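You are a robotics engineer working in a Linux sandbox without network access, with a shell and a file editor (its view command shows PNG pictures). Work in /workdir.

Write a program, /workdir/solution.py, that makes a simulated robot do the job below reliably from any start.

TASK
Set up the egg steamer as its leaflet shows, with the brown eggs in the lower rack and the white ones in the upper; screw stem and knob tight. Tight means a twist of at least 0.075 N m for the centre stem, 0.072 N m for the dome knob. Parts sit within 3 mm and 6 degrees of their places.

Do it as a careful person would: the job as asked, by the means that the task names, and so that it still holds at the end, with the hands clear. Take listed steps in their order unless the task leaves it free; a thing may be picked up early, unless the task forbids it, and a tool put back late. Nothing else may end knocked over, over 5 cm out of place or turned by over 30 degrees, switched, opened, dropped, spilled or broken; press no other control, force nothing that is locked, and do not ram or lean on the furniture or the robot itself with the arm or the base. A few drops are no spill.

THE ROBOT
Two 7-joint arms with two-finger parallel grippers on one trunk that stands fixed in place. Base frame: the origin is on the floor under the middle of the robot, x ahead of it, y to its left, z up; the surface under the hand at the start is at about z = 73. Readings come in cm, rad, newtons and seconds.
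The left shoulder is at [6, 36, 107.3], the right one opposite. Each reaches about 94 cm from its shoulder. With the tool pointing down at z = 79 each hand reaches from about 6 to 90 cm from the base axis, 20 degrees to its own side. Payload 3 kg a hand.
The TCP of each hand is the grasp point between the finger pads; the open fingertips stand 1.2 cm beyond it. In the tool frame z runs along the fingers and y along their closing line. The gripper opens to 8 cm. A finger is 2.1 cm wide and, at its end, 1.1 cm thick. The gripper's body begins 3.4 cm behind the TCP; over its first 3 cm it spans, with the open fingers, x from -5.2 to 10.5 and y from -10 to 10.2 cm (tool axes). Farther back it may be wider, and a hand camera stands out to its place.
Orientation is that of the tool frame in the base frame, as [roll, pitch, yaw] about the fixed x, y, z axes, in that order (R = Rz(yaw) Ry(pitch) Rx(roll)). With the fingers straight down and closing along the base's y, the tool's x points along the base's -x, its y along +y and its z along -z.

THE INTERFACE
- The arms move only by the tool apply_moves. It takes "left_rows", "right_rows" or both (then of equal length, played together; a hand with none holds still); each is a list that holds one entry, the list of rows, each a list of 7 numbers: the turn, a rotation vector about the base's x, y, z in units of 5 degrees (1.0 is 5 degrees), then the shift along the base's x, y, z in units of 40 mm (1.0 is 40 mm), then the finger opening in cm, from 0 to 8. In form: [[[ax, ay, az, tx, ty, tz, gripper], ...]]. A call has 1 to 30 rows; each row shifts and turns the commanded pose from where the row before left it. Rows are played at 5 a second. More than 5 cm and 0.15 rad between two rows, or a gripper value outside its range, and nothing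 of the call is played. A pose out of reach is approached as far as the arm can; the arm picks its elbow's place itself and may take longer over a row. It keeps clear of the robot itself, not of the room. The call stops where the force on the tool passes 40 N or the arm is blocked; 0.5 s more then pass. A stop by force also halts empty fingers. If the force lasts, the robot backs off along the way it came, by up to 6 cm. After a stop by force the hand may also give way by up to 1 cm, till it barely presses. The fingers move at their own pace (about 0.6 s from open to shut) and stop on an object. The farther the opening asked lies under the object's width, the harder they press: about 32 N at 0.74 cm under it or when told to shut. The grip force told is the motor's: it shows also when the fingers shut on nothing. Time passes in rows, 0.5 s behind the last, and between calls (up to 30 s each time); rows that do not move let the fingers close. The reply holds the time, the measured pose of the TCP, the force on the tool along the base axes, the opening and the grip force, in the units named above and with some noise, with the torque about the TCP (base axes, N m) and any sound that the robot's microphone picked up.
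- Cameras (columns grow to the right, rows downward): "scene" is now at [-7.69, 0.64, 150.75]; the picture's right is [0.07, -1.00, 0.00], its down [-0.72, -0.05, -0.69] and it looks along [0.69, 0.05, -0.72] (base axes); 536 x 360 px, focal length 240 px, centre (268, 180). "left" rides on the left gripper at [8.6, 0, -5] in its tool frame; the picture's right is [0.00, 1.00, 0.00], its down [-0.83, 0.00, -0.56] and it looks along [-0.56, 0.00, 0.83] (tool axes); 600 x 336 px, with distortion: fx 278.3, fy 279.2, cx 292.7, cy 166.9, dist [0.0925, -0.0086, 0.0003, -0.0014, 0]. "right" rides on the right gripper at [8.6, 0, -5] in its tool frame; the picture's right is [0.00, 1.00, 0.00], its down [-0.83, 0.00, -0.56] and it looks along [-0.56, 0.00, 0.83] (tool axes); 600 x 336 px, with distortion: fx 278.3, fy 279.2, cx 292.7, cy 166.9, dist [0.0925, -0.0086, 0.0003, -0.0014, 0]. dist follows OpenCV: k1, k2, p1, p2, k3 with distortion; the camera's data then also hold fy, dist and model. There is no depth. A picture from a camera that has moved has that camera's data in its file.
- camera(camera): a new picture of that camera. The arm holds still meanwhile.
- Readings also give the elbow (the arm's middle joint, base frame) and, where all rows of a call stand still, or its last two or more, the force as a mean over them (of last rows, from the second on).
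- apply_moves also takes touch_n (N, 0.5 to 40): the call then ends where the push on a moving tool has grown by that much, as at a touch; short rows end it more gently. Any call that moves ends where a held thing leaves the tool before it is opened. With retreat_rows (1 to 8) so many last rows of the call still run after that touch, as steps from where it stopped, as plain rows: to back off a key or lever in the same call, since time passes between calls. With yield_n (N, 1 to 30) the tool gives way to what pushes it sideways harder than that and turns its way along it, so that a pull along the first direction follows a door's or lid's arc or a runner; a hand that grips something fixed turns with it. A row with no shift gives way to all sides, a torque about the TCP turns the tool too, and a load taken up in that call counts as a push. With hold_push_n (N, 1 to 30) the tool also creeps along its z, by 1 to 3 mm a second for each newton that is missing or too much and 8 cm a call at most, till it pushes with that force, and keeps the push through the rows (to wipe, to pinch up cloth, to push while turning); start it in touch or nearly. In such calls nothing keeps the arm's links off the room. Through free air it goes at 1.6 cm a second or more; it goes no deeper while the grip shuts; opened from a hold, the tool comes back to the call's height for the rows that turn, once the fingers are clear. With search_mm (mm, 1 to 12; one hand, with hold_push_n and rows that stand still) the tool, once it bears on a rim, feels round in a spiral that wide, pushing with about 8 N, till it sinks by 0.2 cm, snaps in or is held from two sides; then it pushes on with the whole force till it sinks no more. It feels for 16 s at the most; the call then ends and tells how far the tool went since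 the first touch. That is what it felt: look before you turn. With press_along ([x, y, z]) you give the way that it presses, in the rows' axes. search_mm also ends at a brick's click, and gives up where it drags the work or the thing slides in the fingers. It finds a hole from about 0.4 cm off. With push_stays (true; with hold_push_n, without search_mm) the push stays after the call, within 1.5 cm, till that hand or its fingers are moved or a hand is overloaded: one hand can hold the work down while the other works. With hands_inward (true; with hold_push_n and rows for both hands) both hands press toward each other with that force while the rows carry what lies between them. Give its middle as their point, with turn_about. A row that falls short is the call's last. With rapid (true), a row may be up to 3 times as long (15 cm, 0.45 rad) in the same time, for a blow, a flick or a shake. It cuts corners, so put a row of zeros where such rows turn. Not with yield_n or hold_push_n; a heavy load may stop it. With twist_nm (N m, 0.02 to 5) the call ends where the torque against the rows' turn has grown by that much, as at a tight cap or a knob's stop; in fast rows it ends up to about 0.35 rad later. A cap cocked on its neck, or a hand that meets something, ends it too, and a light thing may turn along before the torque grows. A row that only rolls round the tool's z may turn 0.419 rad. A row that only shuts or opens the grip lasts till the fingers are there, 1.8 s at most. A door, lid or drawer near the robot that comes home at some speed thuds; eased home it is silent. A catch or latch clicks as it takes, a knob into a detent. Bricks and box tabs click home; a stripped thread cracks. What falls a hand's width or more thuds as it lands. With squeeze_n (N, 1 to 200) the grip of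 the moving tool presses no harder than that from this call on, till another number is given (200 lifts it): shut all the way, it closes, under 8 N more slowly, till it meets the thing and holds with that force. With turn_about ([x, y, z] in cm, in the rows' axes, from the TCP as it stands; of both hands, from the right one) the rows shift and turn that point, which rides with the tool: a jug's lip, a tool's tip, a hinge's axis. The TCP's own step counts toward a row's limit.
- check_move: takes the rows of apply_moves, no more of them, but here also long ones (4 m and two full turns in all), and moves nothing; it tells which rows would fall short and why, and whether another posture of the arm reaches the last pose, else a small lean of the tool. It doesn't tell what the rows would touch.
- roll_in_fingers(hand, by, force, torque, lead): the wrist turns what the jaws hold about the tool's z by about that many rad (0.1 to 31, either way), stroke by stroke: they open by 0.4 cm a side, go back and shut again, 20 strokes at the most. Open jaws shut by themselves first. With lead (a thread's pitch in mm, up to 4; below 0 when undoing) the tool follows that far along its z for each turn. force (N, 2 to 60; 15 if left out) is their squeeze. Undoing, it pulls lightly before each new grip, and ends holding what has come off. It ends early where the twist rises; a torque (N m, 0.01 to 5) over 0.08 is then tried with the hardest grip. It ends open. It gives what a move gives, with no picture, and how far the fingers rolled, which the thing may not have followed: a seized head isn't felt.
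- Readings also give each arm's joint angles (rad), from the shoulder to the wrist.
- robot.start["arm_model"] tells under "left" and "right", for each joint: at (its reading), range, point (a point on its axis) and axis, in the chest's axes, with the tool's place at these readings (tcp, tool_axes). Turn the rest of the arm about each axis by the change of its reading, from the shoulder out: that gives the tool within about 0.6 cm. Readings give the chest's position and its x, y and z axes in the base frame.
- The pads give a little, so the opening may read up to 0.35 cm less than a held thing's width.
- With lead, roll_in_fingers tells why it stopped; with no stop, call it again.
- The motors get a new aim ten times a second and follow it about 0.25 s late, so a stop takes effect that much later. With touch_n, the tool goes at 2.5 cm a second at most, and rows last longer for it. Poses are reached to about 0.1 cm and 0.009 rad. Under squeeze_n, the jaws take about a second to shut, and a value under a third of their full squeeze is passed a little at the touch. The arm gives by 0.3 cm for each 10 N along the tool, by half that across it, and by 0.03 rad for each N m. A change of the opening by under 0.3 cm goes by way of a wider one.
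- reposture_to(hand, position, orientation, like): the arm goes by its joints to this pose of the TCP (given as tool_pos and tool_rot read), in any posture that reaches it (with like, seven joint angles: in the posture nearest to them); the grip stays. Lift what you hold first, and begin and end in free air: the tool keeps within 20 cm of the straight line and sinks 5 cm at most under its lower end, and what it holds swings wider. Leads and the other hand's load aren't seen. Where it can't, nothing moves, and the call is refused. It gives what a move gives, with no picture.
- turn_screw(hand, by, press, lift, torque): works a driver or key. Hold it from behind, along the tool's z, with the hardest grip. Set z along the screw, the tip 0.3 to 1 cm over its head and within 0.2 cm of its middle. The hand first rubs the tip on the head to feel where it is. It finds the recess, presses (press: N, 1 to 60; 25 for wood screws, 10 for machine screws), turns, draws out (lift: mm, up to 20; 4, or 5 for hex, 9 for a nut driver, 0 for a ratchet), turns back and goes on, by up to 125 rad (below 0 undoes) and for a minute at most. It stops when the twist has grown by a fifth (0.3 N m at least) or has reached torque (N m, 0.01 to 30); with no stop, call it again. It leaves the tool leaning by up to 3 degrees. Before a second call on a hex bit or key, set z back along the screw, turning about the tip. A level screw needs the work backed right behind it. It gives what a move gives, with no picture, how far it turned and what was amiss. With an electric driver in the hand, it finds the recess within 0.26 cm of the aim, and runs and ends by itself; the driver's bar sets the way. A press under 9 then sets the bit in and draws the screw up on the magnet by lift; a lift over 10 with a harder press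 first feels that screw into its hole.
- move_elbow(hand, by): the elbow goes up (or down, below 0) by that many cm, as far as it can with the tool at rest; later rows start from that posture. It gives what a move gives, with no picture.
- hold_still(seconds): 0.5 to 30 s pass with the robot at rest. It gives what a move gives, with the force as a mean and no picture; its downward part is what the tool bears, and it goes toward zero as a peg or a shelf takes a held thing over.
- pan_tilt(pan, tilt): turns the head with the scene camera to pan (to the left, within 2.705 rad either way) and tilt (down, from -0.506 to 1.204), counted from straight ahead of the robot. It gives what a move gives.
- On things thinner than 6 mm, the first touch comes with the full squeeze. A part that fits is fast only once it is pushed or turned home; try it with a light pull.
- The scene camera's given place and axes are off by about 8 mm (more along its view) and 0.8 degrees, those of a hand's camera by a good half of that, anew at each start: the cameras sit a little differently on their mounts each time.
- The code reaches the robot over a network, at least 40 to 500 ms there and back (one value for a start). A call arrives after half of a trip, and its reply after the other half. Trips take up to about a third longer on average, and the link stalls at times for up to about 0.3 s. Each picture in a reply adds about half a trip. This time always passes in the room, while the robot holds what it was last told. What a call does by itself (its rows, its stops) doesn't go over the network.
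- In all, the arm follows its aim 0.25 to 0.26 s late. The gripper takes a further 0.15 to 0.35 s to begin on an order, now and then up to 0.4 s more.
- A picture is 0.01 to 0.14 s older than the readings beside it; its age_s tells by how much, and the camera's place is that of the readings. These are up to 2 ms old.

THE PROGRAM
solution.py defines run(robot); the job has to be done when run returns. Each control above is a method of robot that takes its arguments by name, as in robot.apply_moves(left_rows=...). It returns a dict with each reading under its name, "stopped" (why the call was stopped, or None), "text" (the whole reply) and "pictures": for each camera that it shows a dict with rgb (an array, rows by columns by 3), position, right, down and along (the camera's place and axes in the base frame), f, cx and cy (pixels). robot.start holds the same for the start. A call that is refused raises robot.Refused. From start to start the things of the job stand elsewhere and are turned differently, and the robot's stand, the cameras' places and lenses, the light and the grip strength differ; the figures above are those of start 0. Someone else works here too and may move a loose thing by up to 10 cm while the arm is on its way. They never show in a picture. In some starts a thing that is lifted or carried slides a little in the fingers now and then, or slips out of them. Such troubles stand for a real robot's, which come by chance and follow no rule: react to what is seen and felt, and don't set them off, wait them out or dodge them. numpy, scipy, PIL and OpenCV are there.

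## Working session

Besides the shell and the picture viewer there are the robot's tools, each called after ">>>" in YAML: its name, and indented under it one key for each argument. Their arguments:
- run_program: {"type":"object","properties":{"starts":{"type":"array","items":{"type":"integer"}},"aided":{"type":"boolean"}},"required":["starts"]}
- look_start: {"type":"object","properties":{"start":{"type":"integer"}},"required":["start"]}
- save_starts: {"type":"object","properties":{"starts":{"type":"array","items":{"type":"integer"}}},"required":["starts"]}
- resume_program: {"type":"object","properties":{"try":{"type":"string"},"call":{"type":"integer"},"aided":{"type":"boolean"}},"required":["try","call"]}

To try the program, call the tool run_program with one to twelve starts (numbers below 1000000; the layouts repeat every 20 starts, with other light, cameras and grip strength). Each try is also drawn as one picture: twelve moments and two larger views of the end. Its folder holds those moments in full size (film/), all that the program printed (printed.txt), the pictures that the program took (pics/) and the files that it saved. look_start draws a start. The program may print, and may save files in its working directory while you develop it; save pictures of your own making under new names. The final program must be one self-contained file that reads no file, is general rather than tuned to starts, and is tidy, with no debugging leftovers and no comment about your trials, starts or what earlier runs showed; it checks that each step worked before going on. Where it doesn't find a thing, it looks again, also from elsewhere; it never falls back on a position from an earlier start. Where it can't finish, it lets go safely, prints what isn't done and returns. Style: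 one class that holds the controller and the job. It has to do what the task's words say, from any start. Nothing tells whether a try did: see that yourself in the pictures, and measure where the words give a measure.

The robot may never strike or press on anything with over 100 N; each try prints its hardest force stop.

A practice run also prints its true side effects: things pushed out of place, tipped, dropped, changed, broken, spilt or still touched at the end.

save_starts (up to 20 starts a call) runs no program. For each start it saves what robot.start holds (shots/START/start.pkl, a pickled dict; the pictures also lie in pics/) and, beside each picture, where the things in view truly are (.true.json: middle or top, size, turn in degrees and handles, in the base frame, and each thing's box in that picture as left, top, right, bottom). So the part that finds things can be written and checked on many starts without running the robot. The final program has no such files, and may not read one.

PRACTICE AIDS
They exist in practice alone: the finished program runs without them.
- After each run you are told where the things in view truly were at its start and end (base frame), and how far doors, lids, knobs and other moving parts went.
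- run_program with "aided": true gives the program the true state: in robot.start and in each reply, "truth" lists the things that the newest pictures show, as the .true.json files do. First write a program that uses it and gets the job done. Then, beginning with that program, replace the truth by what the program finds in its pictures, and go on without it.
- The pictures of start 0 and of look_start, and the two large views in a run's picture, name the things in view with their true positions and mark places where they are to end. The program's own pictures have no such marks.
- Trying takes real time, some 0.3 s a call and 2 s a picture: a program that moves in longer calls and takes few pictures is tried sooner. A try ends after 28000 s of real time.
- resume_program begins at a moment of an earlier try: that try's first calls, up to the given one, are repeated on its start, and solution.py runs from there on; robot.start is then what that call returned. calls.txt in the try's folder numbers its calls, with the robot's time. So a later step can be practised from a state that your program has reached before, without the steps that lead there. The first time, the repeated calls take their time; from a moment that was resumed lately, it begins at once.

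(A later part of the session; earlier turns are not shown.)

>>> run_program:
  starts: [30,31,32,33,34,35,36,37]
  aided: true

```text
start 30: the program ran to its end; ended at 1033 s after 498 calls; force stops 0; side effects: none; picture: runs/035_start30/film.png
truly, at the start (base frame, cm): steamer base middle [69.0, 4.5, 77.0], turned -90.0 degrees; egg rack middle [72.4, -28.3, 77.4], turned -90.0 degrees; brown egg middle [53.5, -8.9, 77.4], turned -90.0 degrees; brown egg middle [60.5, -8.9, 77.4], turned -90.0 degrees; brown egg middle [67.5, -8.9, 77.4], turned -90.0 degrees; brown egg middle [74.5, -8.9, 77.4], turned -90.0 degrees; egg rack middle [55.6, -28.3, 77.4], turned -90.0 degrees; white egg middle [53.5, -15.7, 77.4], turned -90.0 degrees; white egg middle [60.5, -15.7, 77.4], turned -90.0 degrees; white egg middle [67.5, -15.7, 77.4], turned -90.0 degrees; white egg middle [74.5, -15.7, 77.4], turned -90.0 degrees; riser ring middle [72.6, 36.0, 77.7], turned -90.0 degrees; steamer dome middle [55.4, 36.0, 78.3], turned -90.0 degrees; centre stem middle [70.0, 19.5, 82.5], turned -90.0 degrees; dome knob middle [59.0, 19.5, 75.2], turned -90.0 degrees; stem holder middle [70.0, 19.5, 75.6], turned -90.0 degrees
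truly, at the end (base frame, cm): steamer base middle [69.0, 4.5, 77.0], turned -90.0 degrees; egg rack middle [69.0, 4.5, 88.8], turned -91.0 degrees; brown egg middle [72.0, 7.4, 80.9], turned -155.0 degrees; brown egg middle [66.0, 7.5, 80.9], turned -105.0 degrees; brown egg middle [72.0, 1.5, 80.9], turned -56.0 degrees; brown egg middle [66.0, 1.5, 80.9], turned -116.0 degrees; egg rack middle [69.0, 4.5, 82.4], turned -90.0 degrees; white egg middle [72.0, 7.4, 87.3], turned -157.0 degrees; white egg middle [66.0, 7.5, 87.3], turned -95.0 degrees; white egg middle [71.9, 1.5, 87.3], turned -16.0 degrees; white egg middle [65.9, 1.6, 87.3], turned -85.0 degrees; riser ring middle [69.0, 4.4, 82.7], turned -61.0 degrees; steamer dome middle [69.0, 4.4, 89.7], turned -90.0 degrees; dome knob middle [69.0, 4.5, 94.9], turned -123.0 degrees; mill top nut middle [75.0, -51.3, 73.8], turned -90.0 degrees; pepper mill head middle [79.5, -45.2, 74.7], turned -90.0 degrees
 at call 398 t 833.4 cpu 155 q [0.6, 0.6, -0.2, 1.5, 0.1, 1.1, -0.1] [0.2, -0.0, 0.1, 2.1, 0.4, 0.8, -1.1]
[400 v70 t841] there knob d [0.1, 0.02, -0.02] tilt 0.0 yaw 0 sh 0.51/79 err[-0.0, 0.0, 0.0] T(tilt 0 yaw 0 foot 74.2)
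[405 v70 t850] took 0.0 knob  p [58.96, 19.51, 75.72] yaw -30 F [0.4, -0.4, -0.2] Mz -0.01 w 3.1 18.1
[411 v72 t858] load knob d [0.05, -0.01, -0.03] tilt 0.0 yaw -0 sh 0.85/61 err[0.1, 0.0, -0.0] T(tilt 0 yaw 0 foot 96.4) | base [69.03, 4.49, 74.3] 0.71
[415 v72 t867] lower 19.7 True h 20.18 p [69.01, 4.51, 96.01] yaw -30 F [0.8, 1.4, -0.7] Mz -0.01 w 3.1 18.7
[416 v72 t870] press 0.0 0 h 20.18 p [69.03, 4.5, 96.01] yaw -30 F [-0.5, 0.3, 3.0] Mz 0.03 w 3.1 17.6
[419 v72 t875] press 0.0 0 h 20.21 p [69.06, 4.47, 96.04] yaw 85 F [0.9, 1.2, 5.5] Mz -0.01 w 3.1 17.9
[421 v72 t881] first 0.0 0 h 20.12 p [69.03, 4.49, 95.95] yaw -215 F [-0.4, 0.4, 0.5] Mz -0.01 w 3.13 8.1
[423 v72 t884] pull 20.118 0 h 20.12 p [69.04, 4.5, 95.95] yaw -215 F [0.3, 1.1, -0.7] Mz 0.0 w 3.1 18.9
[430 v72 t899] stroke 246.103 False  p [69.08, 4.48, 95.98] yaw -221 F [0.1, 1.6, 2.4] Mz 0.02 w 3.18 8.0
[437 v72 t912] stroke 241.404 False  p [69.0, 4.52, 95.97] yaw -222 F [-0.5, 0.5, 2.1] Mz -0.03 w 3.03 6.9
[444 v72 t926] stroke 241.29 False  p [69.06, 4.47, 96.0] yaw -223 F [1.1, -0.7, 3.4] Mz 0.02 w 3.11 7.5
[448 v72 t936] stroke 240.488 False  p [69.02, 4.49, 95.89] yaw -223 F [-0.1, -0.1, 0.6] Mz 0.05 w 3.16 8.5
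[452 v72 t947] stroke 240.201 False  p [68.99, 4.54, 95.75] yaw -223 F [-0.1, -1.0, 2.3] Mz -0.01 w 3.02 7.6
[458 v72 t960] stroke 240.889 False  p [69.02, 4.5, 95.73] yaw -223 F [1.0, 0.7, -0.3] Mz 0.0 w 3.14 8.3
[464 v72 t971] stroke 240.373 False  p [69.03, 4.5, 95.6] yaw -224 F [-1.6, 2.1, 2.1] Mz 0.0 w 3.15 4.8
[471 v72 t985] stroke 240.488 False  p [69.02, 4.46, 95.62] yaw -224 F [0.7, 1.1, 1.1] Mz -0.04 w 3.04 7.0
[478 v72 t997] stroke 240.889 True  p [69.11, 4.45, 95.63] yaw -33 F [-0.8, 1.1, -0.2] Mz -0.01 w 3.11 8.0
[488 v72 t1009] twist -0.015 0  p [69.02, 4.49, 95.58] yaw 28 F [0.6, 0.7, -1.0] Mz -0.01 w 3.14 14.6
[489 v72 t1017] home 0.15 True  p [69.01, 4.5, 95.58] yaw -2 F [0.9, -0.2, 0.4] Mz -0.08 w 3.14 14.7
[496 v74 t1024] inspect knob True [-0.02, 0.06, -0.11] tilt 0.1 yaw 0 sh 0.98/104 err[0.0, 0.0, -0.0] T(tilt 0 yaw -33 foot 93.9) | base [69.02, 4.46, 74.31] err[0.0, -0.0, 0.2] T(tilt 0 yaw 0 foot 74.2)
=== knob done at call 496 t 1024.2 cpu 161 q [0.4, 0.5, 0.1, 1.4, -0.1, 1.2, -0.0] [0.2, -0.0, 0.1, 2.1, 0.4, 0.8, -1.1]
END 10

start 31: the program ran to its end; ended at 1102 s after 565 calls; force stops 0; side effects: none; picture: runs/035_start31/film.png
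truly, at the start (base frame, cm): steamer base middle [69.0, 4.5, 77.0], turned -90.0 degrees; egg rack middle [72.4, -28.3, 77.4], turned -90.0 degrees; brown egg middle [53.5, -8.9, 77.4], turned -90.0 degrees; brown egg middle [60.5, -8.9, 77.4], turned -90.0 degrees; brown egg middle [67.5, -8.9, 77.4], turned -90.0 degrees; brown egg middle [74.5, -8.9, 77.4], turned -90.0 degrees; egg rack middle [55.6, -28.3, 77.4], turned -90.0 degrees; white egg middle [53.5, -15.7, 77.4], turned -90.0 degrees; white egg middle [60.5, -15.7, 77.4], turned -90.0 degrees; white egg middle [67.5, -15.7, 77.4], turned -90.0 degrees; white egg middle [74.5, -15.7, 77.4], turned -90.0 degrees; riser ring middle [72.6, 36.0, 77.7], turned -90.0 degrees; steamer dome middle [55.4, 36.0, 78.3], turned -90.0 degrees; centre stem middle [70.0, 19.5, 82.5], turned -90.0 degrees; dome knob middle [59.0, 19.5, 75.2], turned -90.0 degrees; stem holder middle [70.0, 19.5, 75.6], turned -90.0 degrees
truly, at the end (base frame, cm): steamer base middle [69.0, 4.5, 77.0], turned -90.0 degrees; egg rack middle [69.1, 4.6, 88.8], turned -91.0 degrees; brown egg middle [72.0, 7.5, 80.9], turned -156.0 degrees; brown egg middle [66.0, 7.5, 80.9], turned -93.0 degrees; brown egg middle [72.0, 1.5, 80.9], turned -56.0 degrees; brown egg middle [66.0, 1.5, 80.9], turned -123.0 degrees; egg rack middle [69.0, 4.5, 82.4], turned -90.0 degrees; white egg middle [72.1, 7.5, 87.3], turned -160.0 degrees; white egg middle [66.1, 7.6, 87.3], turned -91.0 degrees; white egg middle [72.0, 1.5, 87.3], turned -16.0 degrees; white egg middle [66.0, 1.7, 87.3], turned -92.0 degrees; riser ring middle [69.1, 4.5, 82.7], turned -60.0 degrees; steamer dome middle [69.1, 4.6, 89.7], turned -90.0 degrees; dome knob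 middle [69.0, 4.6, 94.9], turned -117.0 degrees; mill top nut middle [75.0, -51.3, 73.8], turned -90.0 degrees; pepper mill head middle [79.5, -45.2, 74.7], turned -90.0 degrees
907.9 cpu 164 q [0.7, 0.6, -0.2, 1.5, 0.1, 1.1, -0.1] [0.7, -0.0, -0.4, 2.1, 0.4, 0.8, -1.1]
[465 v83 t915] there knob d [0.04, -0.01, -0.01] tilt 0.0 yaw 0 sh 0.62/65 err[0.1, 0.1, 0.0] T(tilt 0 yaw 0 foot 74.2)
[468 v83 t922] took 0.0 knob  p [59.01, 19.57, 75.81] yaw -30 F [0.6, 0.4, -1.2] Mz -0.01 w 3.11 17.0
[474 v85 t929] load knob d [0.05, 0.05, -0.09] tilt 0.0 yaw -0 sh 0.98/63 err[0.1, 0.0, 0.0] T(tilt 0 yaw -5 foot 96.3) | base [69.1, 4.6, 74.32] 0.70
[478 v85 t938] lower 19.7 True h 20.40 p [69.01, 4.58, 96.38] yaw -30 F [-0.3, -0.8, 0.1] Mz 0.01 w 3.08 20.7
[479 v85 t940] press 0.0 0 h 20.13 p [69.05, 4.54, 96.11] yaw -30 F [-0.2, 0.6, 3.2] Mz 0.03 w 3.07 20.6
[482 v85 t946] press 0.0 0 h 20.16 p [69.03, 4.55, 96.14] yaw 86 F [-0.8, 0.9, 3.0] Mz 0.0 w 3.07 20.2
[484 v85 t952] first 0.0 0 h 20.01 p [69.0, 4.57, 95.99] yaw -215 F [-0.3, 0.3, 2.8] Mz 0.0 w 3.07 5.5
[486 v85 t955] pull 20.008 0 h 20.01 p [68.99, 4.56, 95.99] yaw -215 F [0.8, 0.3, -0.8] Mz -0.01 w 3.04 20.1
[491 v85 t968] stroke 245.816 False  p [68.99, 4.57, 96.09] yaw -221 F [-3.0, 0.7, 3.8] Mz 0.0 w 3.16 5.2
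[498 v85 t983] stroke 241.519 False  p [69.1, 4.48, 95.88] yaw -222 F [1.7, -3.4, 0.0] Mz -0.01 w 3.01 4.1
[505 v85 t995] stroke 241.29 False  p [69.03, 4.56, 95.97] yaw -223 F [-0.3, -0.7, -0.1] Mz 0.01 w 3.14 8.3
[512 v85 t1008] stroke 240.602 False  p [69.09, 4.52, 95.89] yaw -223 F [-0.7, -1.7, 2.4] Mz 0.01 w 3.14 4.0
[519 v85 t1021] stroke 241.175 False  p [69.07, 4.55, 95.72] yaw -223 F [2.1, -2.7, 2.5] Mz -0.02 w 3.02 4.0
[526 v85 t1034] stroke 240.889 False  p [69.01, 4.58, 95.75] yaw -223 F [-2.7, 0.5, 0.9] Mz 0.01 w 3.14 6.0
[532 v85 t1046] stroke 240.488 False  p [69.03, 4.58, 95.66] yaw -224 F [-0.7, -1.0, 2.4] Mz 0.0 w 3.18 6.6
[539 v85 t1060] stroke 240.889 False  p [69.08, 4.57, 95.61] yaw -224 F [-4.3, -0.8, 1.3] Mz -0.01 w 3.03 5.3
[546 v85 t1070] stroke 240.316 True  p [69.07, 4.5, 95.56] yaw -39 F [0.7, -0.6, 0.5] Mz 0.05 w 3.12 15.9
[555 v85 t1081] twist 0.008 0  p [69.1, 4.56, 95.59] yaw 21 F [0.0, -1.0, -1.1] Mz 0.02 w 3.13 16.6
[556 v85 t1087] home 0.15 True  p [69.12, 4.57, 95.6] yaw 6 F [-0.5, -0.7, 0.8] Mz -0.05 w 3.13 16.0
[563 v87 t1093] inspect knob True [-0.06, 0.04, -0.14] tilt 0.0 yaw -0 sh 0.88/92 err[0.1, -0.0, -0.0] T(tilt 0 yaw -27 foot 93.9) | base [69.1, 4.56, 74.34] err[0.1, 0.1, 0.2] T(tilt 0 yaw 0 foot 74.2)
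=== knob done at call 563 t 1093.4 cpu 171 q [0.4, 0.5, 0.1, 1.4, -0.1, 1.2, -0.0] [0.7, -0.0, -0.4, 2.1, 0.4, 0.8, -1.0]
END 10

start 32: the program ran to its end; ended at 1029 s after 499 calls; force stops 0; side effects: none; picture: runs/035_start32/film.png
truly, at the start (base frame, cm): steamer base middle [69.0, 4.5, 77.0], turned -90.0 degrees; egg rack middle [72.4, -28.3, 77.4], turned -90.0 degrees; brown egg middle [53.5, -8.9, 77.4], turned -90.0 degrees; brown egg middle [60.5, -8.9, 77.4], turned -90.0 degrees; brown egg middle [67.5, -8.9, 77.4], turned -90.0 degrees; brown egg middle [74.5, -8.9, 77.4], turned -90.0 degrees; egg rack middle [55.6, -28.3, 77.4], turned -90.0 degrees; white egg middle [53.5, -15.7, 77.4], turned -90.0 degrees; white egg middle [60.5, -15.7, 77.4], turned -90.0 degrees; white egg middle [67.5, -15.7, 77.4], turned -90.0 degrees; white egg middle [74.5, -15.7, 77.4], turned -90.0 degrees; riser ring middle [72.6, 36.0, 77.7], turned -90.0 degrees; steamer dome middle [55.4, 36.0, 78.3], turned -90.0 degrees; centre stem middle [70.0, 19.5, 82.5], turned -90.0 degrees; dome knob middle [59.0, 19.5, 75.2], turned -90.0 degrees; stem holder middle [70.0, 19.5, 75.6], turned -90.0 degrees
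truly, at the end (base frame, cm): steamer base middle [69.4, 4.7, 77.0], turned -89.0 degrees; egg rack middle [69.5, 4.7, 88.8], turned -90.0 degrees; brown egg middle [72.4, 7.7, 80.9], turned -159.0 degrees; brown egg middle [66.4, 7.7, 80.9], turned -105.0 degrees; brown egg middle [72.4, 1.7, 80.9], turned -57.0 degrees; brown egg middle [66.4, 1.7, 80.9], turned -116.0 degrees; egg rack middle [69.4, 4.7, 82.4], turned -90.0 degrees; white egg middle [72.4, 7.7, 87.3], turned -159.0 degrees; white egg middle [66.4, 7.6, 87.3], turned -89.0 degrees; white egg middle [72.4, 1.7, 87.3], turned -20.0 degrees; white egg middle [66.5, 1.7, 87.3], turned -91.0 degrees; riser ring middle [69.5, 4.6, 82.7], turned -64.0 degrees; steamer dome middle [69.4, 4.6, 89.7], turned -90.0 degrees; dome knob middle [69.4, 4.7, 94.9], turned -121.0 degrees; mill top nut middle [75.0, -51.3, 73.8], turned -90.0 degrees; pepper mill head middle [79.5, -45.2, 74.7], turned -90.0 degrees
ne at call 402 t 839.9 cpu 152 q [0.7, 0.6, -0.3, 1.5, 0.2, 1.1, -0.2] [0.5, -0.0, -0.2, 2.1, 0.4, 0.8, -1.1]
[404 v69 t848] there knob d [0.05, 0.01, -0.02] tilt 0.0 yaw 0 sh 0.59/70 err[-0.0, -0.0, 0.1] T(tilt 0 yaw 0 foot 74.2)
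[408 v69 t856] took 0.0 knob  p [59.01, 19.44, 75.76] yaw -30 F [0.4, -0.3, -0.1] Mz 0.0 w 3.13 18.4
[414 v71 t863] load knob d [0.01, -0.03, -0.38] tilt 0.1 yaw -0 sh 0.91/77 err[0.0, -0.0, 0.1] T(tilt 0 yaw -1 foot 95.8) | base [69.47, 4.65, 74.3] 0.64
[418 v71 t872] lower 19.7 True h 20.26 p [69.47, 4.65, 96.45] yaw -30 F [0.7, 0.5, 0.6] Mz 0.0 w 3.11 18.0
[419 v71 t874] press 0.0 0 h 20.26 p [69.44, 4.66, 96.45] yaw -30 F [0.1, 0.1, 2.7] Mz -0.02 w 3.11 18.2
[422 v71 t880] press 0.0 0 h 20.30 p [69.4, 4.72, 96.49] yaw 87 F [0.2, -0.1, 5.3] Mz 0.01 w 3.11 17.9
[424 v71 t886] first 0.0 0 h 20.21 p [69.36, 4.71, 96.4] yaw -214 F [0.6, 0.0, 2.4] Mz -0.01 w 3.17 7.7
[426 v71 t890] pull 20.214 0 h 20.21 p [69.38, 4.71, 96.4] yaw -214 F [0.1, -0.7, -1.1] Mz -0.01 w 3.13 17.8
[432 v71 t902] stroke 246.103 False  p [69.43, 4.67, 96.1] yaw -221 F [-4.2, 1.8, -0.1] Mz -0.04 w 3.18 5.3
[438 v71 t914] stroke 241.29 False  p [69.42, 4.68, 95.96] yaw -222 F [-4.4, 0.2, 2.6] Mz 0.0 w 3.06 3.6
[444 v71 t926] stroke 241.175 False  p [69.45, 4.7, 95.96] yaw -222 F [-4.1, 0.6, 0.3] Mz 0.01 w 3.14 3.5
[448 v71 t936] stroke 240.774 False  p [69.46, 4.69, 95.83] yaw -223 F [-5.1, 2.7, 1.4] Mz -0.03 w 3.18 5.1
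[454 v71 t948] stroke 240.488 False  p [69.4, 4.73, 95.8] yaw -223 F [-3.4, 2.2, 2.0] Mz 0.02 w 3.04 6.6
[460 v71 t960] stroke 240.602 False  p [69.41, 4.66, 95.74] yaw -223 F [1.0, 0.7, 1.1] Mz 0.0 w 3.17 5.2
[467 v71 t973] stroke 240.774 False  p [69.47, 4.63, 95.71] yaw -224 F [0.8, 0.6, 2.1] Mz 0.02 w 3.18 7.3
[473 v71 t985] stroke 240.201 False  p [69.45, 4.7, 95.57] yaw -224 F [-2.6, 1.0, 1.3] Mz -0.03 w 3.04 4.6
[479 v71 t995] stroke 240.488 True  p [69.49, 4.63, 95.55] yaw -36 F [-0.4, 1.5, -0.1] Mz 0.04 w 3.16 4.1
[489 v71 t1007] twist -0.005 0  p [69.47, 4.7, 95.57] yaw 24 F [0.4, 0.6, -0.2] Mz 0.02 w 3.13 18.0
[490 v71 t1014] home 0.15 True  p [69.47, 4.7, 95.57] yaw 3 F [0.2, -0.2, 0.4] Mz -0.07 w 3.13 18.2
[497 v73 t1021] inspect knob True [-0.04, 0.06, -0.1] tilt 0.1 yaw 0 sh 0.99/96 err[0.1, -0.1, 0.0] T(tilt 0 yaw -31 foot 93.9) | base [69.5, 4.55, 74.31] err[0.1, -0.2, 0.2] T(tilt 0 yaw 1 foot 74.2)
=== knob done at call 497 t 1020.7 cpu 158 q [0.4, 0.6, 0.1, 1.4, -0.1, 1.2, -0.0] [0.5, -0.0, -0.2, 2.1, 0.4, 0.8, -1.1]
END 10

start 33: the program ran to its end; ended at 1122 s after 515 calls; force stops 0; side effects: none; picture: runs/035_start33/film.png
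truly, at the start (base frame, cm): steamer base middle [69.0, 4.5, 77.0], turned -90.0 degrees; egg rack middle [72.4, -28.3, 77.4], turned -90.0 degrees; brown egg middle [53.5, -8.9, 77.4], turned -90.0 degrees; brown egg middle [60.5, -8.9, 77.4], turned -90.0 degrees; brown egg middle [67.5, -8.9, 77.4], turned -90.0 degrees; brown egg middle [74.5, -8.9, 77.4], turned -90.0 degrees; egg rack middle [55.6, -28.3, 77.4], turned -90.0 degrees; white egg middle [53.5, -15.7, 77.4], turned -90.0 degrees; white egg middle [60.5, -15.7, 77.4], turned -90.0 degrees; white egg middle [67.5, -15.7, 77.4], turned -90.0 degrees; white egg middle [74.5, -15.7, 77.4], turned -90.0 degrees; riser ring middle [72.6, 36.0, 77.7], turned -90.0 degrees; steamer dome middle [55.4, 36.0, 78.3], turned -90.0 degrees; centre stem middle [70.0, 19.5, 82.5], turned -90.0 degrees; dome knob middle [59.0, 19.5, 75.2], turned -90.0 degrees; pulp egg holder middle [64.0, -12.3, 75.1], turned -90.0 degrees
truly, at the end (base frame, cm): steamer base middle [69.1, 4.4, 77.0], turned -92.0 degrees; egg rack middle [69.1, 4.5, 88.8], turned -93.0 degrees; brown egg middle [72.2, 7.3, 80.9], turned -161.0 degrees; brown egg middle [66.3, 7.5, 80.9], turned -83.0 degrees; brown egg middle [72.0, 1.3, 80.9], turned -54.0 degrees; brown egg middle [66.0, 1.5, 80.9], turned -119.0 degrees; egg rack middle [69.1, 4.4, 82.4], turned -93.0 degrees; white egg middle [72.3, 7.3, 87.3], turned -161.0 degrees; white egg middle [66.3, 7.6, 87.3], turned -94.0 degrees; white egg middle [71.9, 1.3, 87.3], turned -21.0 degrees; white egg middle [66.0, 1.7, 87.3], turned -92.0 degrees; riser ring middle [69.2, 4.4, 82.7], turned -64.0 degrees; steamer dome middle [69.2, 4.4, 89.7], turned -90.0 degrees; dome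 knob middle [69.1, 4.4, 94.9], turned -132.0 degrees; mill top nut middle [75.0, -51.3, 73.8], turned -90.0 degrees; pepper mill head middle [79.5, -45.2, 74.7], turned -90.0 degrees
[0.7, 0.6, -0.3, 1.5, 0.2, 1.1, -0.2] [0.5, -0.0, -0.1, 2.1, 0.4, 0.8, -1.1]
[425 v73 t930] there knob d [0.06, 0.01, -0.01] tilt 0.0 yaw 0 sh 0.58/71 err[-0.0, 0.1, 0.0] T(tilt 0 yaw 0 foot 74.2)
[428 v73 t936] took 0.0 knob  p [58.92, 19.54, 75.78] yaw -30 F [-0.2, -0.8, -1.0] Mz 0.02 w 3.14 18.0
[434 v75 t944] load knob d [0.09, 0.03, -0.03] tilt 0.3 yaw -0 sh 0.87/55 err[0.0, 0.1, -0.0] T(tilt 0 yaw -7 foot 96.4) | base [69.17, 4.49, 74.29] 0.64
[438 v75 t954] lower 19.7 True h 20.22 p [69.05, 4.48, 96.09] yaw -30 F [-0.8, 1.0, 0.0] Mz -0.01 w 3.06 16.9
[439 v75 t956] press 0.0 0 h 20.22 p [69.05, 4.47, 96.09] yaw -30 F [-0.9, -0.8, 3.1] Mz 0.01 w 3.06 16.4
[442 v75 t962] press 0.0 0 h 20.26 p [69.1, 4.32, 96.13] yaw 87 F [0.0, -0.2, 3.0] Mz 0.01 w 3.01 17.9
[444 v75 t969] first 0.0 0 h 20.12 p [69.15, 4.37, 95.99] yaw -214 F [2.2, 0.5, 2.3] Mz -0.02 w 3.04 6.6
[446 v75 t972] pull 20.118 0 h 20.12 p [69.13, 4.38, 95.99] yaw -214 F [3.4, 0.0, -1.0] Mz -0.03 w 3.03 17.9
[453 v75 t987] stroke 245.702 False  p [69.06, 4.48, 96.05] yaw -219 F [-3.2, 0.2, 2.0] Mz -0.02 w 3.14 6.1
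[460 v75 t1001] stroke 242.493 False  p [69.13, 4.44, 95.95] yaw -221 F [-3.1, -1.9, 0.6] Mz -0.01 w 3.16 4.2
[467 v75 t1016] stroke 241.576 False  p [69.08, 4.49, 95.92] yaw -222 F [-4.1, 2.2, 2.1] Mz 0.01 w 3.04 6.8
[471 v75 t1027] stroke 240.774 False  p [69.09, 4.46, 95.85] yaw -222 F [-4.2, 0.8, 2.9] Mz -0.02 w 3.14 6.3
[475 v75 t1038] stroke 240.717 False  p [69.11, 4.45, 95.68] yaw -223 F [-0.9, 1.0, 3.0] Mz -0.02 w 3.17 6.3
[481 v75 t1052] stroke 241.003 False  p [69.08, 4.47, 95.77] yaw -223 F [-2.5, 1.0, -0.1] Mz -0.04 w 3.03 6.1
[487 v75 t1065] stroke 240.316 False  p [69.16, 4.51, 95.67] yaw -224 F [-4.0, 0.4, 1.6] Mz -0.03 w 3.14 6.7
[491 v75 t1077] stroke 240.201 False  p [69.08, 4.5, 95.55] yaw -224 F [-2.7, -1.5, 1.7] Mz -0.02 w 3.16 6.0
[498 v75 t1088] stroke 240.316 True  p [69.14, 4.44, 95.55] yaw -29 F [-0.2, 0.7, 0.4] Mz -0.06 w 3.03 6.0
[505 v75 t1098] twist 0.015 0  p [69.11, 4.42, 95.53] yaw 31 F [-0.9, -0.3, -0.5] Mz 0.02 w 3.12 17.8
[506 v75 t1105] home 0.15 True  p [69.11, 4.42, 95.53] yaw 0 F [0.0, -0.4, 0.3] Mz -0.1 w 3.12 17.9
[513 v77 t1113] inspect knob True [-0.02, 0.01, -0.13] tilt 0.0 yaw 0 sh 1.00/96 err[0.0, 0.1, -0.0] T(tilt 0 yaw -42 foot 93.9) | base [69.13, 4.47, 74.28] err[0.0, 0.1, 0.1] T(tilt 0 yaw -2 foot 74.2)
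=== knob done at call 513 t 1112.7 cpu 165 q [0.4, 0.5, 0.1, 1.4, -0.1, 1.2, -0.0] [0.5, -0.0, -0.1, 2.1, 0.4, 0.8, -1.1]
END 10

start 34: the program ran to its end; ended at 1025 s after 549 calls; force stops 0; side effects: none; picture: runs/035_start34/film.png
truly, at the start (base frame, cm): steamer base middle [69.0, 4.5, 77.0], turned -90.0 degrees; egg rack middle [72.4, -28.3, 77.4], turned -90.0 degrees; brown egg middle [53.5, -8.9, 77.4], turned -90.0 degrees; brown egg middle [60.5, -8.9, 77.4], turned -90.0 degrees; brown egg middle [67.5, -8.9, 77.4], turned -90.0 degrees; brown egg middle [74.5, -8.9, 77.4], turned -90.0 degrees; egg rack middle [55.6, -28.3, 77.4], turned -90.0 degrees; white egg middle [53.5, -15.7, 77.4], turned -90.0 degrees; white egg middle [60.5, -15.7, 77.4], turned -90.0 degrees; white egg middle [67.5, -15.7, 77.4], turned -90.0 degrees; white egg middle [74.5, -15.7, 77.4], turned -90.0 degrees; riser ring middle [72.6, 36.0, 77.7], turned -90.0 degrees; steamer dome middle [55.4, 36.0, 78.3], turned -90.0 degrees; centre stem middle [70.0, 19.5, 82.5], turned -90.0 degrees; dome knob middle [59.0, 19.5, 75.2], turned -90.0 degrees; stem holder middle [70.0, 19.5, 75.6], turned -90.0 degrees
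truly, at the end (base frame, cm): steamer base middle [69.4, 4.7, 77.0], turned -94.0 degrees; egg rack middle [69.4, 4.7, 88.8], turned -94.0 degrees; brown egg middle [72.6, 7.4, 80.9], turned -159.0 degrees; brown egg middle [66.6, 7.8, 80.9], turned -97.0 degrees; brown egg middle [72.2, 1.5, 80.9], turned -58.0 degrees; brown egg middle [66.2, 1.8, 80.9], turned -127.0 degrees; egg rack middle [69.4, 4.6, 82.4], turned -94.0 degrees; white egg middle [72.6, 7.5, 87.3], turned -157.0 degrees; white egg middle [66.6, 7.9, 87.3], turned -97.0 degrees; white egg middle [72.2, 1.5, 87.3], turned -19.0 degrees; white egg middle [66.2, 1.9, 87.3], turned -100.0 degrees; riser ring middle [69.5, 4.7, 82.7], turned -63.0 degrees; steamer dome middle [69.3, 4.6, 89.7], turned -93.0 degrees; dome knob middle [69.4, 4.7, 94.9], turned -119.0 degrees; mill top nut middle [75.0, -51.3, 73.8], turned -90.0 degrees; pepper mill head middle [79.5, -45.2, 74.7], turned -90.0 degrees
cpu 153 q [0.4, 0.5, 0.0, 1.5, -0.0, 1.1, -0.1] [1.3, -0.0, -1.0, 2.1, 0.4, 0.8, -1.0]
[453 v75 t852] there knob d [0.07, -0.02, -0.02] tilt 0.0 yaw 0 sh 0.57/65 err[0.0, -0.0, -0.0] T(tilt 0 yaw 0 foot 74.2)
[456 v75 t858] took 0.0 knob  p [59.05, 19.49, 75.71] yaw -30 F [-0.3, -0.5, -0.9] Mz 0.02 w 3.11 17.4
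[462 v77 t865] load knob d [0.08, -0.04, 0.01] tilt 0.2 yaw -0 sh 1.00/59 err[0.1, -0.0, 0.0] T(tilt 0 yaw 0 foot 96.3) | base [69.24, 4.43, 74.28] 0.64
[466 v77 t872] lower 19.7 True h 20.49 p [69.23, 4.5, 96.27] yaw -30 F [-0.1, -0.4, -0.2] Mz -0.01 w 3.11 18.2
[467 v77 t875] press 0.0 0 h 20.24 p [69.15, 4.48, 96.02] yaw -30 F [-1.4, 0.6, 2.8] Mz -0.02 w 3.11 17.3
[470 v77 t880] press 0.0 0 h 20.24 p [69.14, 4.56, 96.02] yaw 79 F [-0.2, 0.3, 3.9] Mz -0.04 w 3.1 17.4
[472 v77 t886] first 0.0 0 h 20.16 p [69.05, 4.54, 95.94] yaw -219 F [-0.8, -0.8, 2.3] Mz 0.0 w 3.14 6.2
[474 v77 t889] pull 20.158 0 h 20.16 p [69.05, 4.55, 95.94] yaw -219 F [0.1, -0.4, -1.3] Mz -0.02 w 3.12 19.8
[481 v77 t902] stroke 244.384 False  p [69.17, 4.5, 96.16] yaw -223 F [-3.7, 4.4, 1.2] Mz -0.01 w 3.2 5.4
[488 v77 t915] stroke 241.29 False  p [69.27, 4.57, 96.07] yaw -223 F [-3.0, 4.3, 0.9] Mz 0.01 w 3.03 7.1
[494 v77 t928] stroke 240.774 False  p [69.23, 4.49, 95.87] yaw -223 F [-0.8, 0.2, 3.0] Mz 0.01 w 3.07 7.0
[500 v77 t939] stroke 240.717 False  p [69.18, 4.51, 95.85] yaw -224 F [-3.8, 3.5, 0.8] Mz 0.02 w 3.15 6.1
[505 v77 t949] stroke 240.087 False  p [69.24, 4.59, 95.8] yaw -224 F [-3.8, 1.8, -0.6] Mz -0.01 w 3.15 6.9
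[509 v77 t959] stroke 239.628 False  p [69.21, 4.56, 95.74] yaw -224 F [-4.1, 3.3, 1.1] Mz -0.01 w 3.03 4.2
[516 v77 t971] stroke 240.488 False  p [69.28, 4.44, 95.62] yaw -224 F [-0.2, -0.2, 2.6] Mz -0.01 w 3.06 6.0
[522 v77 t982] stroke 240.316 False  p [69.22, 4.51, 95.59] yaw -224 F [-2.0, 4.0, 1.4] Mz 0.01 w 3.11 5.0
[529 v77 t991] stroke 240.774 True  p [69.34, 4.51, 95.6] yaw -5 F [1.0, 0.3, -0.4] Mz 0.04 w 3.15 4.5
[539 v77 t1002] twist -0.017 0  p [69.22, 4.43, 95.67] yaw 55 F [-3.2, 0.9, 0.9] Mz -0.01 w 3.01 14.9
[540 v77 t1011] home 0.15 True  p [69.28, 4.62, 95.62] yaw 25 F [0.1, -0.5, -0.1] Mz -0.06 w 3.01 14.2
[547 v79 t1018] inspect knob True [-0.03, 0.09, -0.06] tilt 0.0 yaw -0 sh 0.79/91 err[0.0, -0.0, 0.0] T(tilt 0 yaw -29 foot 93.9) | base [69.45, 4.6, 74.29] err[0.1, -0.1, 0.1] T(tilt 0 yaw -4 foot 74.2)
=== knob done at call 547 t 1017.5 cpu 159 q [0.4, 0.5, 0.1, 1.4, -0.1, 1.2, -0.0] [1.3, -0.0, -1.0, 2.1, 0.4, 0.8, -1.0]
END 10

start 35: the program ran to its end; ended at 1045 s after 541 calls; force stops 0; side effects: none; picture: runs/035_start35/film.png
truly, at the start (base frame, cm): steamer base middle [69.1, 3.4, 77.0], turned -90.0 degrees; egg rack middle [72.6, -29.4, 77.4], turned -90.0 degrees; brown egg middle [53.6, -10.1, 77.4], turned -90.0 degrees; brown egg middle [60.6, -10.1, 77.4], turned -90.0 degrees; brown egg middle [67.6, -10.0, 77.4], turned -90.0 degrees; brown egg middle [74.6, -10.0, 77.4], turned -90.0 degrees; egg rack middle [55.8, -29.5, 77.4], turned -90.0 degrees; white egg middle [53.6, -16.9, 77.4], turned -90.0 degrees; white egg middle [60.6, -16.9, 77.4], turned -90.0 degrees; white egg middle [67.6, -16.8, 77.4], turned -90.0 degrees; white egg middle [74.6, -16.8, 77.4], turned -90.0 degrees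; riser ring middle [72.6, 34.9, 77.7], turned -90.0 degrees; steamer dome middle [55.4, 34.8, 78.3], turned -90.0 degrees; centre stem middle [70.1, 18.4, 82.5], turned -90.0 degrees; dome knob middle [59.1, 18.3, 75.2], turned -90.0 degrees; stem holder middle [70.1, 18.4, 75.6], turned -90.0 degrees
truly, at the end (base frame, cm): steamer base middle [69.1, 3.3, 77.0], turned -90.0 degrees; egg rack middle [69.1, 3.4, 88.8], turned -90.0 degrees; brown egg middle [72.1, 6.4, 80.9], turned -157.0 degrees; brown egg middle [66.0, 6.3, 80.9], turned -90.0 degrees; brown egg middle [72.1, 0.3, 80.9], turned -56.0 degrees; brown egg middle [66.1, 0.3, 80.9], turned -116.0 degrees; egg rack middle [69.1, 3.3, 82.4], turned -90.0 degrees; white egg middle [72.1, 6.4, 87.3], turned -159.0 degrees; white egg middle [66.1, 6.3, 87.3], turned -86.0 degrees; white egg middle [72.1, 0.4, 87.3], turned -15.0 degrees; white egg middle [66.1, 0.4, 87.3], turned -86.0 degrees; riser ring middle [69.0, 3.3, 82.7], turned -63.0 degrees; steamer dome middle [69.0, 3.3, 89.7], turned -90.0 degrees; dome knob middle [69.1, 3.3, 94.9], turned -128.0 degrees; mill top nut middle [75.0, -51.3, 73.8], turned -90.0 degrees; pepper mill head middle [79.5, -45.2, 74.7], turned -90.0 degrees
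0 h 20.29 p [69.07, 3.34, 96.15] yaw 88 F [-0.2, -0.7, 3.4] Mz 0.0 w 3.12 18.0
[439 v72 t854] first 0.0 0 h 20.20 p [69.1, 3.33, 96.06] yaw -216 F [0.6, -0.2, 3.6] Mz -0.02 w 3.16 6.4
[441 v72 t858] pull 20.198 0 h 20.20 p [69.1, 3.34, 96.06] yaw -215 F [1.0, 0.0, 0.7] Mz 0.0 w 3.1 18.7
[447 v72 t870] stroke 245.472 False  p [69.06, 3.35, 96.11] yaw -220 F [0.4, -0.1, 0.6] Mz -0.03 w 3.13 9.0
[454 v72 t883] stroke 242.206 False  p [69.15, 3.33, 96.0] yaw -222 F [-1.5, -0.2, 2.6] Mz 0.0 w 3.04 4.1
[461 v72 t897] stroke 241.576 False  p [69.07, 3.4, 95.96] yaw -223 F [-1.4, 0.6, 2.3] Mz -0.02 w 3.14 5.6
   ! 467 apply_moves ['stopped in row 1 (left hand): the held thing left the tool; the commanded pose is now the measured one']
Setback at "screw the knob tight": stopped in row 1 (left hand): the held thing left the tool; the commanded pose is now the measured one
=== setback467 done at call 467 t 907.1 cpu 155 q [0.5, 0.6, -0.1, 1.5, 0.0, 1.0, 0.8] [1.3, -0.1, -1.0, 2.1, 0.4, 0.8, -1.0]
[477 v75 t923] inspect knob True [-0.03, -0.01, 0.0] tilt 0.0 yaw -0 sh 0.98/103 err[-0.0, 0.0, 0.1] T(tilt 0 yaw 166 foot 94.2) | base [69.12, 3.34, 74.34] err[0.0, 0.0, 0.2] T(tilt 0 yaw 0 foot 74.2)
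[479 v76 t933] there knob d [0.04, 0.01, 0.02] tilt 0.0 yaw -0 sh 1.00/66 err[-0.0, 0.0, 0.1] T(tilt 0 yaw 166 foot 94.2)
[487 v76 t949] stroke 254.582 False  p [69.13, 3.31, 95.63] yaw -225 F [0.5, 0.2, 0.5] Mz -0.05 w 3.13 5.0
[494 v76 t961] stroke 240.889 False  p [69.13, 3.33, 95.63] yaw -225 F [-0.6, 0.1, 1.8] Mz 0.0 w 3.17 5.5
[500 v76 t974] stroke 240.488 False  p [69.08, 3.33, 95.56] yaw -225 F [-1.0, 1.6, 1.9] Mz 0.03 w 3.06 3.5
[507 v76 t987] stroke 240.201 False  p [69.09, 3.33, 95.53] yaw -225 F [1.6, 0.8, 1.3] Mz 0.02 w 3.14 9.5
[514 v76 t1000] stroke 240.774 False  p [69.12, 3.32, 95.55] yaw -225 F [-0.2, 0.9, 0.8] Mz 0.05 w 3.16 9.2
[521 v76 t1010] stroke 240.201 True  p [69.12, 3.35, 95.56] yaw -28 F [-1.2, 0.2, 1.1] Mz -0.05 w 3.03 7.2
[531 v76 t1022] twist -0.008 0  p [69.1, 3.32, 95.59] yaw 33 F [-0.5, 0.1, -0.7] Mz -0.04 w 3.12 15.0
[532 v76 t1030] home 0.15 True  p [69.09, 3.34, 95.59] yaw 5 F [-0.6, 1.2, 1.2] Mz -0.09 w 3.12 15.6
[539 v78 t1038] inspect knob True [0.01, -0.01, -0.12] tilt 0.0 yaw -0 sh 1.00/92 err[0.0, 0.0, 0.0] T(tilt 0 yaw -38 foot 93.9) | base [69.13, 3.35, 74.35] err[0.0, 0.0, 0.2] T(tilt 0 yaw 0 foot 74.2)
=== knob done at call 539 t 1037.9 cpu 164 q [0.4, 0.6, 0.1, 1.4, -0.1, 1.2, -0.0] [1.2, -0.1, -0.9, 2.1, 0.4, 0.8, -1.0]
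END 10

start 36: the program ran to its end; ended at 956 s after 510 calls; force stops 0; side effects: none; picture: runs/035_start36/film.png
truly, at the start (base frame, cm): steamer base middle [69.0, 4.5, 77.0], turned -90.0 degrees; egg rack middle [72.4, -28.3, 77.4], turned -90.0 degrees; brown egg middle [53.5, -8.9, 77.4], turned -90.0 degrees; brown egg middle [60.5, -8.9, 77.4], turned -90.0 degrees; brown egg middle [67.5, -8.9, 77.4], turned -90.0 degrees; brown egg middle [74.5, -8.9, 77.4], turned -90.0 degrees; egg rack middle [55.6, -28.3, 77.4], turned -90.0 degrees; white egg middle [53.5, -15.7, 77.4], turned -90.0 degrees; white egg middle [60.5, -15.7, 77.4], turned -90.0 degrees; white egg middle [67.5, -15.7, 77.4], turned -90.0 degrees; white egg middle [74.5, -15.7, 77.4], turned -90.0 degrees; riser ring middle [72.6, 36.0, 77.7], turned -90.0 degrees; steamer dome middle [55.4, 36.0, 78.3], turned -90.0 degrees; centre stem middle [70.0, 19.5, 82.5], turned -90.0 degrees; dome knob middle [59.0, 19.5, 75.2], turned -90.0 degrees; stem holder middle [70.0, 19.5, 75.6], turned -90.0 degrees
truly, at the end (base frame, cm): steamer base middle [69.4, 4.6, 77.0], turned -89.0 degrees; egg rack middle [69.4, 4.6, 88.8], turned -88.0 degrees; brown egg middle [72.4, 7.6, 80.9], turned -153.0 degrees; brown egg middle [66.4, 7.6, 80.9], turned -105.0 degrees; brown egg middle [72.4, 1.6, 80.9], turned -56.0 degrees; brown egg middle [66.4, 1.6, 80.9], turned -116.0 degrees; egg rack middle [69.4, 4.6, 82.4], turned -90.0 degrees; white egg middle [72.3, 7.7, 87.3], turned -157.0 degrees; white egg middle [66.4, 7.5, 87.3], turned -84.0 degrees; white egg middle [72.5, 1.7, 87.3], turned -14.0 degrees; white egg middle [66.5, 1.6, 87.3], turned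 -86.0 degrees; riser ring middle [69.4, 4.6, 82.7], turned -61.0 degrees; steamer dome middle [69.4, 4.5, 89.7], turned -90.0 degrees; dome knob middle [69.4, 4.6, 94.9], turned -126.0 degrees; mill top nut middle [75.0, -51.3, 73.8], turned -90.0 degrees; pepper mill head middle [79.5, -45.2, 74.7], turned -90.0 degrees
 call 410 t 780.0 cpu 157 q [0.6, 0.6, -0.2, 1.4, 0.1, 1.1, -0.1] [1.4, -0.0, -1.1, 2.1, 0.4, 0.8, -1.0]
[412 v74 t788] there knob d [0.05, 0.04, -0.03] tilt 0.0 yaw 0 sh 0.57/67 err[-0.0, -0.0, 0.1] T(tilt 0 yaw 0 foot 74.2)
[417 v74 t796] took 0.0 knob  p [58.96, 19.38, 75.85] yaw -30 F [-0.1, 0.9, 0.4] Mz -0.02 w 3.09 20.8
[423 v76 t802] load knob d [-0.0, 0.04, 0.01] tilt 0.0 yaw -1 sh 1.00/63 err[0.0, 0.0, 0.1] T(tilt 0 yaw -1 foot 96.3) | base [69.44, 4.6, 74.31] 0.69
[427 v76 t810] lower 19.7 True h 20.58 p [69.45, 4.48, 96.42] yaw -30 F [0.5, 0.5, -0.7] Mz -0.01 w 3.09 21.2
[428 v76 t813] press 0.0 0 h 20.31 p [69.44, 4.53, 96.15] yaw -30 F [-1.0, 1.0, 3.1] Mz 0.01 w 3.09 20.7
[431 v76 t818] press 0.0 0 h 20.36 p [69.33, 4.67, 96.2] yaw 85 F [0.6, 0.2, 3.2] Mz -0.01 w 3.09 21.3
[433 v76 t824] first 0.0 0 h 20.26 p [69.32, 4.63, 96.1] yaw -215 F [-0.1, 0.0, 3.5] Mz -0.03 w 3.15 7.5
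[435 v76 t827] pull 20.264 0 h 20.26 p [69.33, 4.63, 96.1] yaw -215 F [0.0, 0.1, 0.3] Mz 0.02 w 3.09 19.8
[440 v76 t837] stroke 245.415 False  p [69.37, 4.62, 96.04] yaw -221 F [-3.0, 2.0, -0.6] Mz -0.01 w 3.14 5.7
[445 v76 t848] stroke 241.29 False  p [69.38, 4.57, 96.0] yaw -222 F [0.0, -0.7, 0.6] Mz 0.01 w 3.01 6.0
[452 v76 t860] stroke 241.003 False  p [69.38, 4.61, 95.86] yaw -223 F [-3.1, 0.1, 1.1] Mz 0.0 w 3.14 3.8
[457 v76 t870] stroke 240.316 False  p [69.38, 4.62, 95.88] yaw -223 F [-4.0, 0.6, 2.3] Mz 0.02 w 3.16 5.3
[464 v76 t882] stroke 240.889 False  p [69.4, 4.59, 95.82] yaw -224 F [-4.0, -0.1, 2.1] Mz -0.03 w 3.04 5.1
[471 v76 t895] stroke 240.717 False  p [69.4, 4.61, 95.73] yaw -224 F [-3.6, -0.2, 1.1] Mz -0.03 w 3.14 4.5
[477 v76 t906] stroke 239.972 False  p [69.35, 4.63, 95.67] yaw -224 F [-3.3, 0.3, -0.2] Mz -0.03 w 3.17 4.2
[484 v76 t918] stroke 240.889 False  p [69.4, 4.59, 95.62] yaw -223 F [0.1, -0.3, 1.5] Mz -0.02 w 3.03 4.3
[491 v76 t927] stroke 240.717 True  p [69.47, 4.51, 95.63] yaw -33 F [0.2, -0.3, 0.2] Mz -0.03 w 3.1 4.8
[500 v76 t937] twist -0.008 0  p [69.43, 4.6, 95.55] yaw 27 F [0.1, 0.1, 1.1] Mz 0.03 w 3.13 16.5
[501 v76 t943] home 0.15 True  p [69.44, 4.59, 95.55] yaw 3 F [0.6, -0.7, 0.5] Mz -0.13 w 3.13 16.6
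[508 v78 t950] inspect knob True [0.01, -0.02, -0.11] tilt 0.0 yaw 0 sh 1.00/93 err[0.0, -0.0, 0.0] T(tilt 0 yaw -36 foot 93.9) | base [69.44, 4.57, 74.31] err[0.0, -0.0, 0.2] T(tilt 0 yaw 1 foot 74.2)
=== knob done at call 508 t 949.6 cpu 164 q [0.4, 0.6, 0.1, 1.4, -0.1, 1.2, -0.0] [1.4, -0.0, -1.1, 2.1, 0.4, 0.8, -1.0]
END 10

start 37: the program ran to its end; ended at 1093 s after 572 calls; force stops 0; side effects: none; picture: runs/035_start37/film.png
truly, at the start (base frame, cm): steamer base middle [69.0, 4.5, 77.0], turned -90.0 degrees; egg rack middle [72.4, -28.3, 77.4], turned -90.0 degrees; brown egg middle [53.5, -8.9, 77.4], turned -90.0 degrees; brown egg middle [60.5, -8.9, 77.4], turned -90.0 degrees; brown egg middle [67.5, -8.9, 77.4], turned -90.0 degrees; brown egg middle [74.5, -8.9, 77.4], turned -90.0 degrees; egg rack middle [55.6, -28.3, 77.4], turned -90.0 degrees; white egg middle [53.5, -15.7, 77.4], turned -90.0 degrees; white egg middle [60.5, -15.7, 77.4], turned -90.0 degrees; white egg middle [67.5, -15.7, 77.4], turned -90.0 degrees; white egg middle [74.5, -15.7, 77.4], turned -90.0 degrees; riser ring middle [72.6, 36.0, 77.7], turned -90.0 degrees; steamer dome middle [55.4, 36.0, 78.3], turned -90.0 degrees; centre stem middle [70.0, 19.5, 82.5], turned -90.0 degrees; dome knob middle [59.0, 19.5, 75.2], turned -90.0 degrees; pulp egg holder middle [64.0, -12.3, 75.1], turned -90.0 degrees
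truly, at the end (base frame, cm): steamer base middle [69.2, 4.6, 77.0], turned -89.0 degrees; egg rack middle [69.2, 4.6, 88.8], turned -90.0 degrees; brown egg middle [72.2, 7.7, 80.9], turned -158.0 degrees; brown egg middle [66.2, 7.6, 80.9], turned -105.0 degrees; brown egg middle [72.2, 1.6, 80.9], turned -56.0 degrees; brown egg middle [66.2, 1.6, 80.9], turned -116.0 degrees; egg rack middle [69.2, 4.6, 82.4], turned -89.0 degrees; white egg middle [72.2, 7.6, 87.3], turned -162.0 degrees; white egg middle [66.2, 7.6, 87.3], turned -91.0 degrees; white egg middle [72.2, 1.6, 87.3], turned -21.0 degrees; white egg middle [66.2, 1.6, 87.3], turned -90.0 degrees; riser ring middle [69.2, 4.5, 82.7], turned -61.0 degrees; steamer dome middle [69.2, 4.5, 89.7], turned -88.0 degrees; dome knob middle [69.2, 4.6, 94.9], turned -124.0 degrees; mill top nut middle [75.0, -51.3, 73.8], turned -90.0 degrees; pepper mill head middle [79.5, -45.2, 74.7], turned -90.0 degrees
call 464 t 893.1 cpu 155 q [0.4, 0.6, 0.1, 1.5, -0.1, 1.1, -0.0] [0.6, -0.0, -0.2, 2.1, 0.4, 0.8, -1.0]
[466 v80 t900] there knob d [0.08, 0.02, -0.02] tilt 0.0 yaw 0 sh 0.59/79 err[-0.1, 0.0, 0.0] T(tilt 0 yaw 0 foot 74.2)
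[471 v80 t908] took 0.0 knob  p [58.97, 19.49, 75.7] yaw -30 F [0.9, 0.9, 0.0] Mz 0.01 w 3.11 18.7
[477 v82 t916] load knob d [0.03, -0.02, 0.05] tilt 0.1 yaw 1 sh 0.86/50 err[0.0, 0.1, -0.0] T(tilt 0 yaw 0 foot 96.4) | base [69.18, 4.64, 74.28] 0.64
[481 v82 t924] lower 19.7 True h 20.26 p [69.18, 4.58, 95.98] yaw -30 F [0.7, -0.3, 0.2] Mz 0.0 w 3.11 18.5
[482 v82 t926] press 0.0 0 h 20.26 p [69.2, 4.57, 95.98] yaw -30 F [-0.4, 0.7, 4.7] Mz 0.0 w 3.11 18.7
[485 v82 t931] press 0.0 0 h 20.29 p [69.21, 4.55, 96.01] yaw 78 F [-1.3, 0.1, 4.1] Mz 0.01 w 3.11 19.1
[487 v82 t937] first 0.0 0 h 20.16 p [69.2, 4.57, 95.88] yaw -221 F [0.1, 0.4, 1.8] Mz -0.04 w 3.16 8.0
[489 v82 t940] pull 20.164 0 h 20.17 p [69.21, 4.58, 95.89] yaw -220 F [-0.4, 0.1, -0.4] Mz -0.02 w 3.1 18.1
[496 v82 t954] stroke 243.181 False  p [69.18, 4.62, 96.06] yaw -223 F [1.2, -3.4, 2.3] Mz 0.0 w 3.14 8.2
[503 v82 t967] stroke 240.488 False  p [69.19, 4.62, 96.01] yaw -223 F [-0.7, -1.8, 3.3] Mz 0.0 w 3.04 6.7
[510 v82 t981] stroke 240.717 False  p [69.18, 4.65, 95.93] yaw -224 F [1.2, -3.7, 1.5] Mz 0.0 w 3.14 8.7
[517 v82 t994] stroke 240.316 False  p [69.21, 4.63, 95.91] yaw -224 F [-2.2, -0.9, 1.3] Mz 0.0 w 3.12 8.4
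[524 v82 t1007] stroke 240.602 False  p [69.2, 4.58, 95.77] yaw -224 F [3.7, -2.9, 1.5] Mz -0.03 w 3.03 7.8
[531 v82 t1021] stroke 239.915 False  p [69.19, 4.57, 95.79] yaw -224 F [0.8, -4.1, 3.2] Mz 0.0 w 3.11 8.5
[538 v82 t1035] stroke 240.717 False  p [69.19, 4.64, 95.6] yaw -224 F [-4.6, 0.9, 2.8] Mz 0.01 w 3.19 5.8
[545 v82 t1048] stroke 240.201 False  p [69.2, 4.58, 95.55] yaw -223 F [-0.9, -0.6, -0.2] Mz 0.0 w 3.02 7.5
[552 v82 t1060] stroke 241.003 True  p [69.21, 4.58, 95.64] yaw -34 F [0.5, -0.8, 1.1] Mz 0.1 w 3.12 7.7
[562 v82 t1071] twist -0.008 0  p [69.18, 4.6, 95.53] yaw 26 F [-0.4, -0.1, -0.1] Mz 0.02 w 3.14 14.8
[563 v82 t1079] home 0.15 True  p [69.18, 4.61, 95.53] yaw 0 F [0.7, -0.3, 2.0] Mz 0.04 w 3.14 14.8
[570 v84 t1085] inspect knob True [0.06, -0.01, -0.13] tilt 0.1 yaw 0 sh 1.00/104 err[0.0, -0.0, -0.1] T(tilt 0 yaw -34 foot 93.9) | base [69.16, 4.6, 74.27] err[-0.0, -0.0, 0.1] T(tilt 0 yaw 1 foot 74.2)
=== knob done at call 570 t 1085.4 cpu 161 q [0.3, 0.5, 0.1, 1.4, -0.1, 1.2, -0.0] [0.6, -0.0, -0.2, 2.1, 0.4, 0.8, -1.0]
END 10
```

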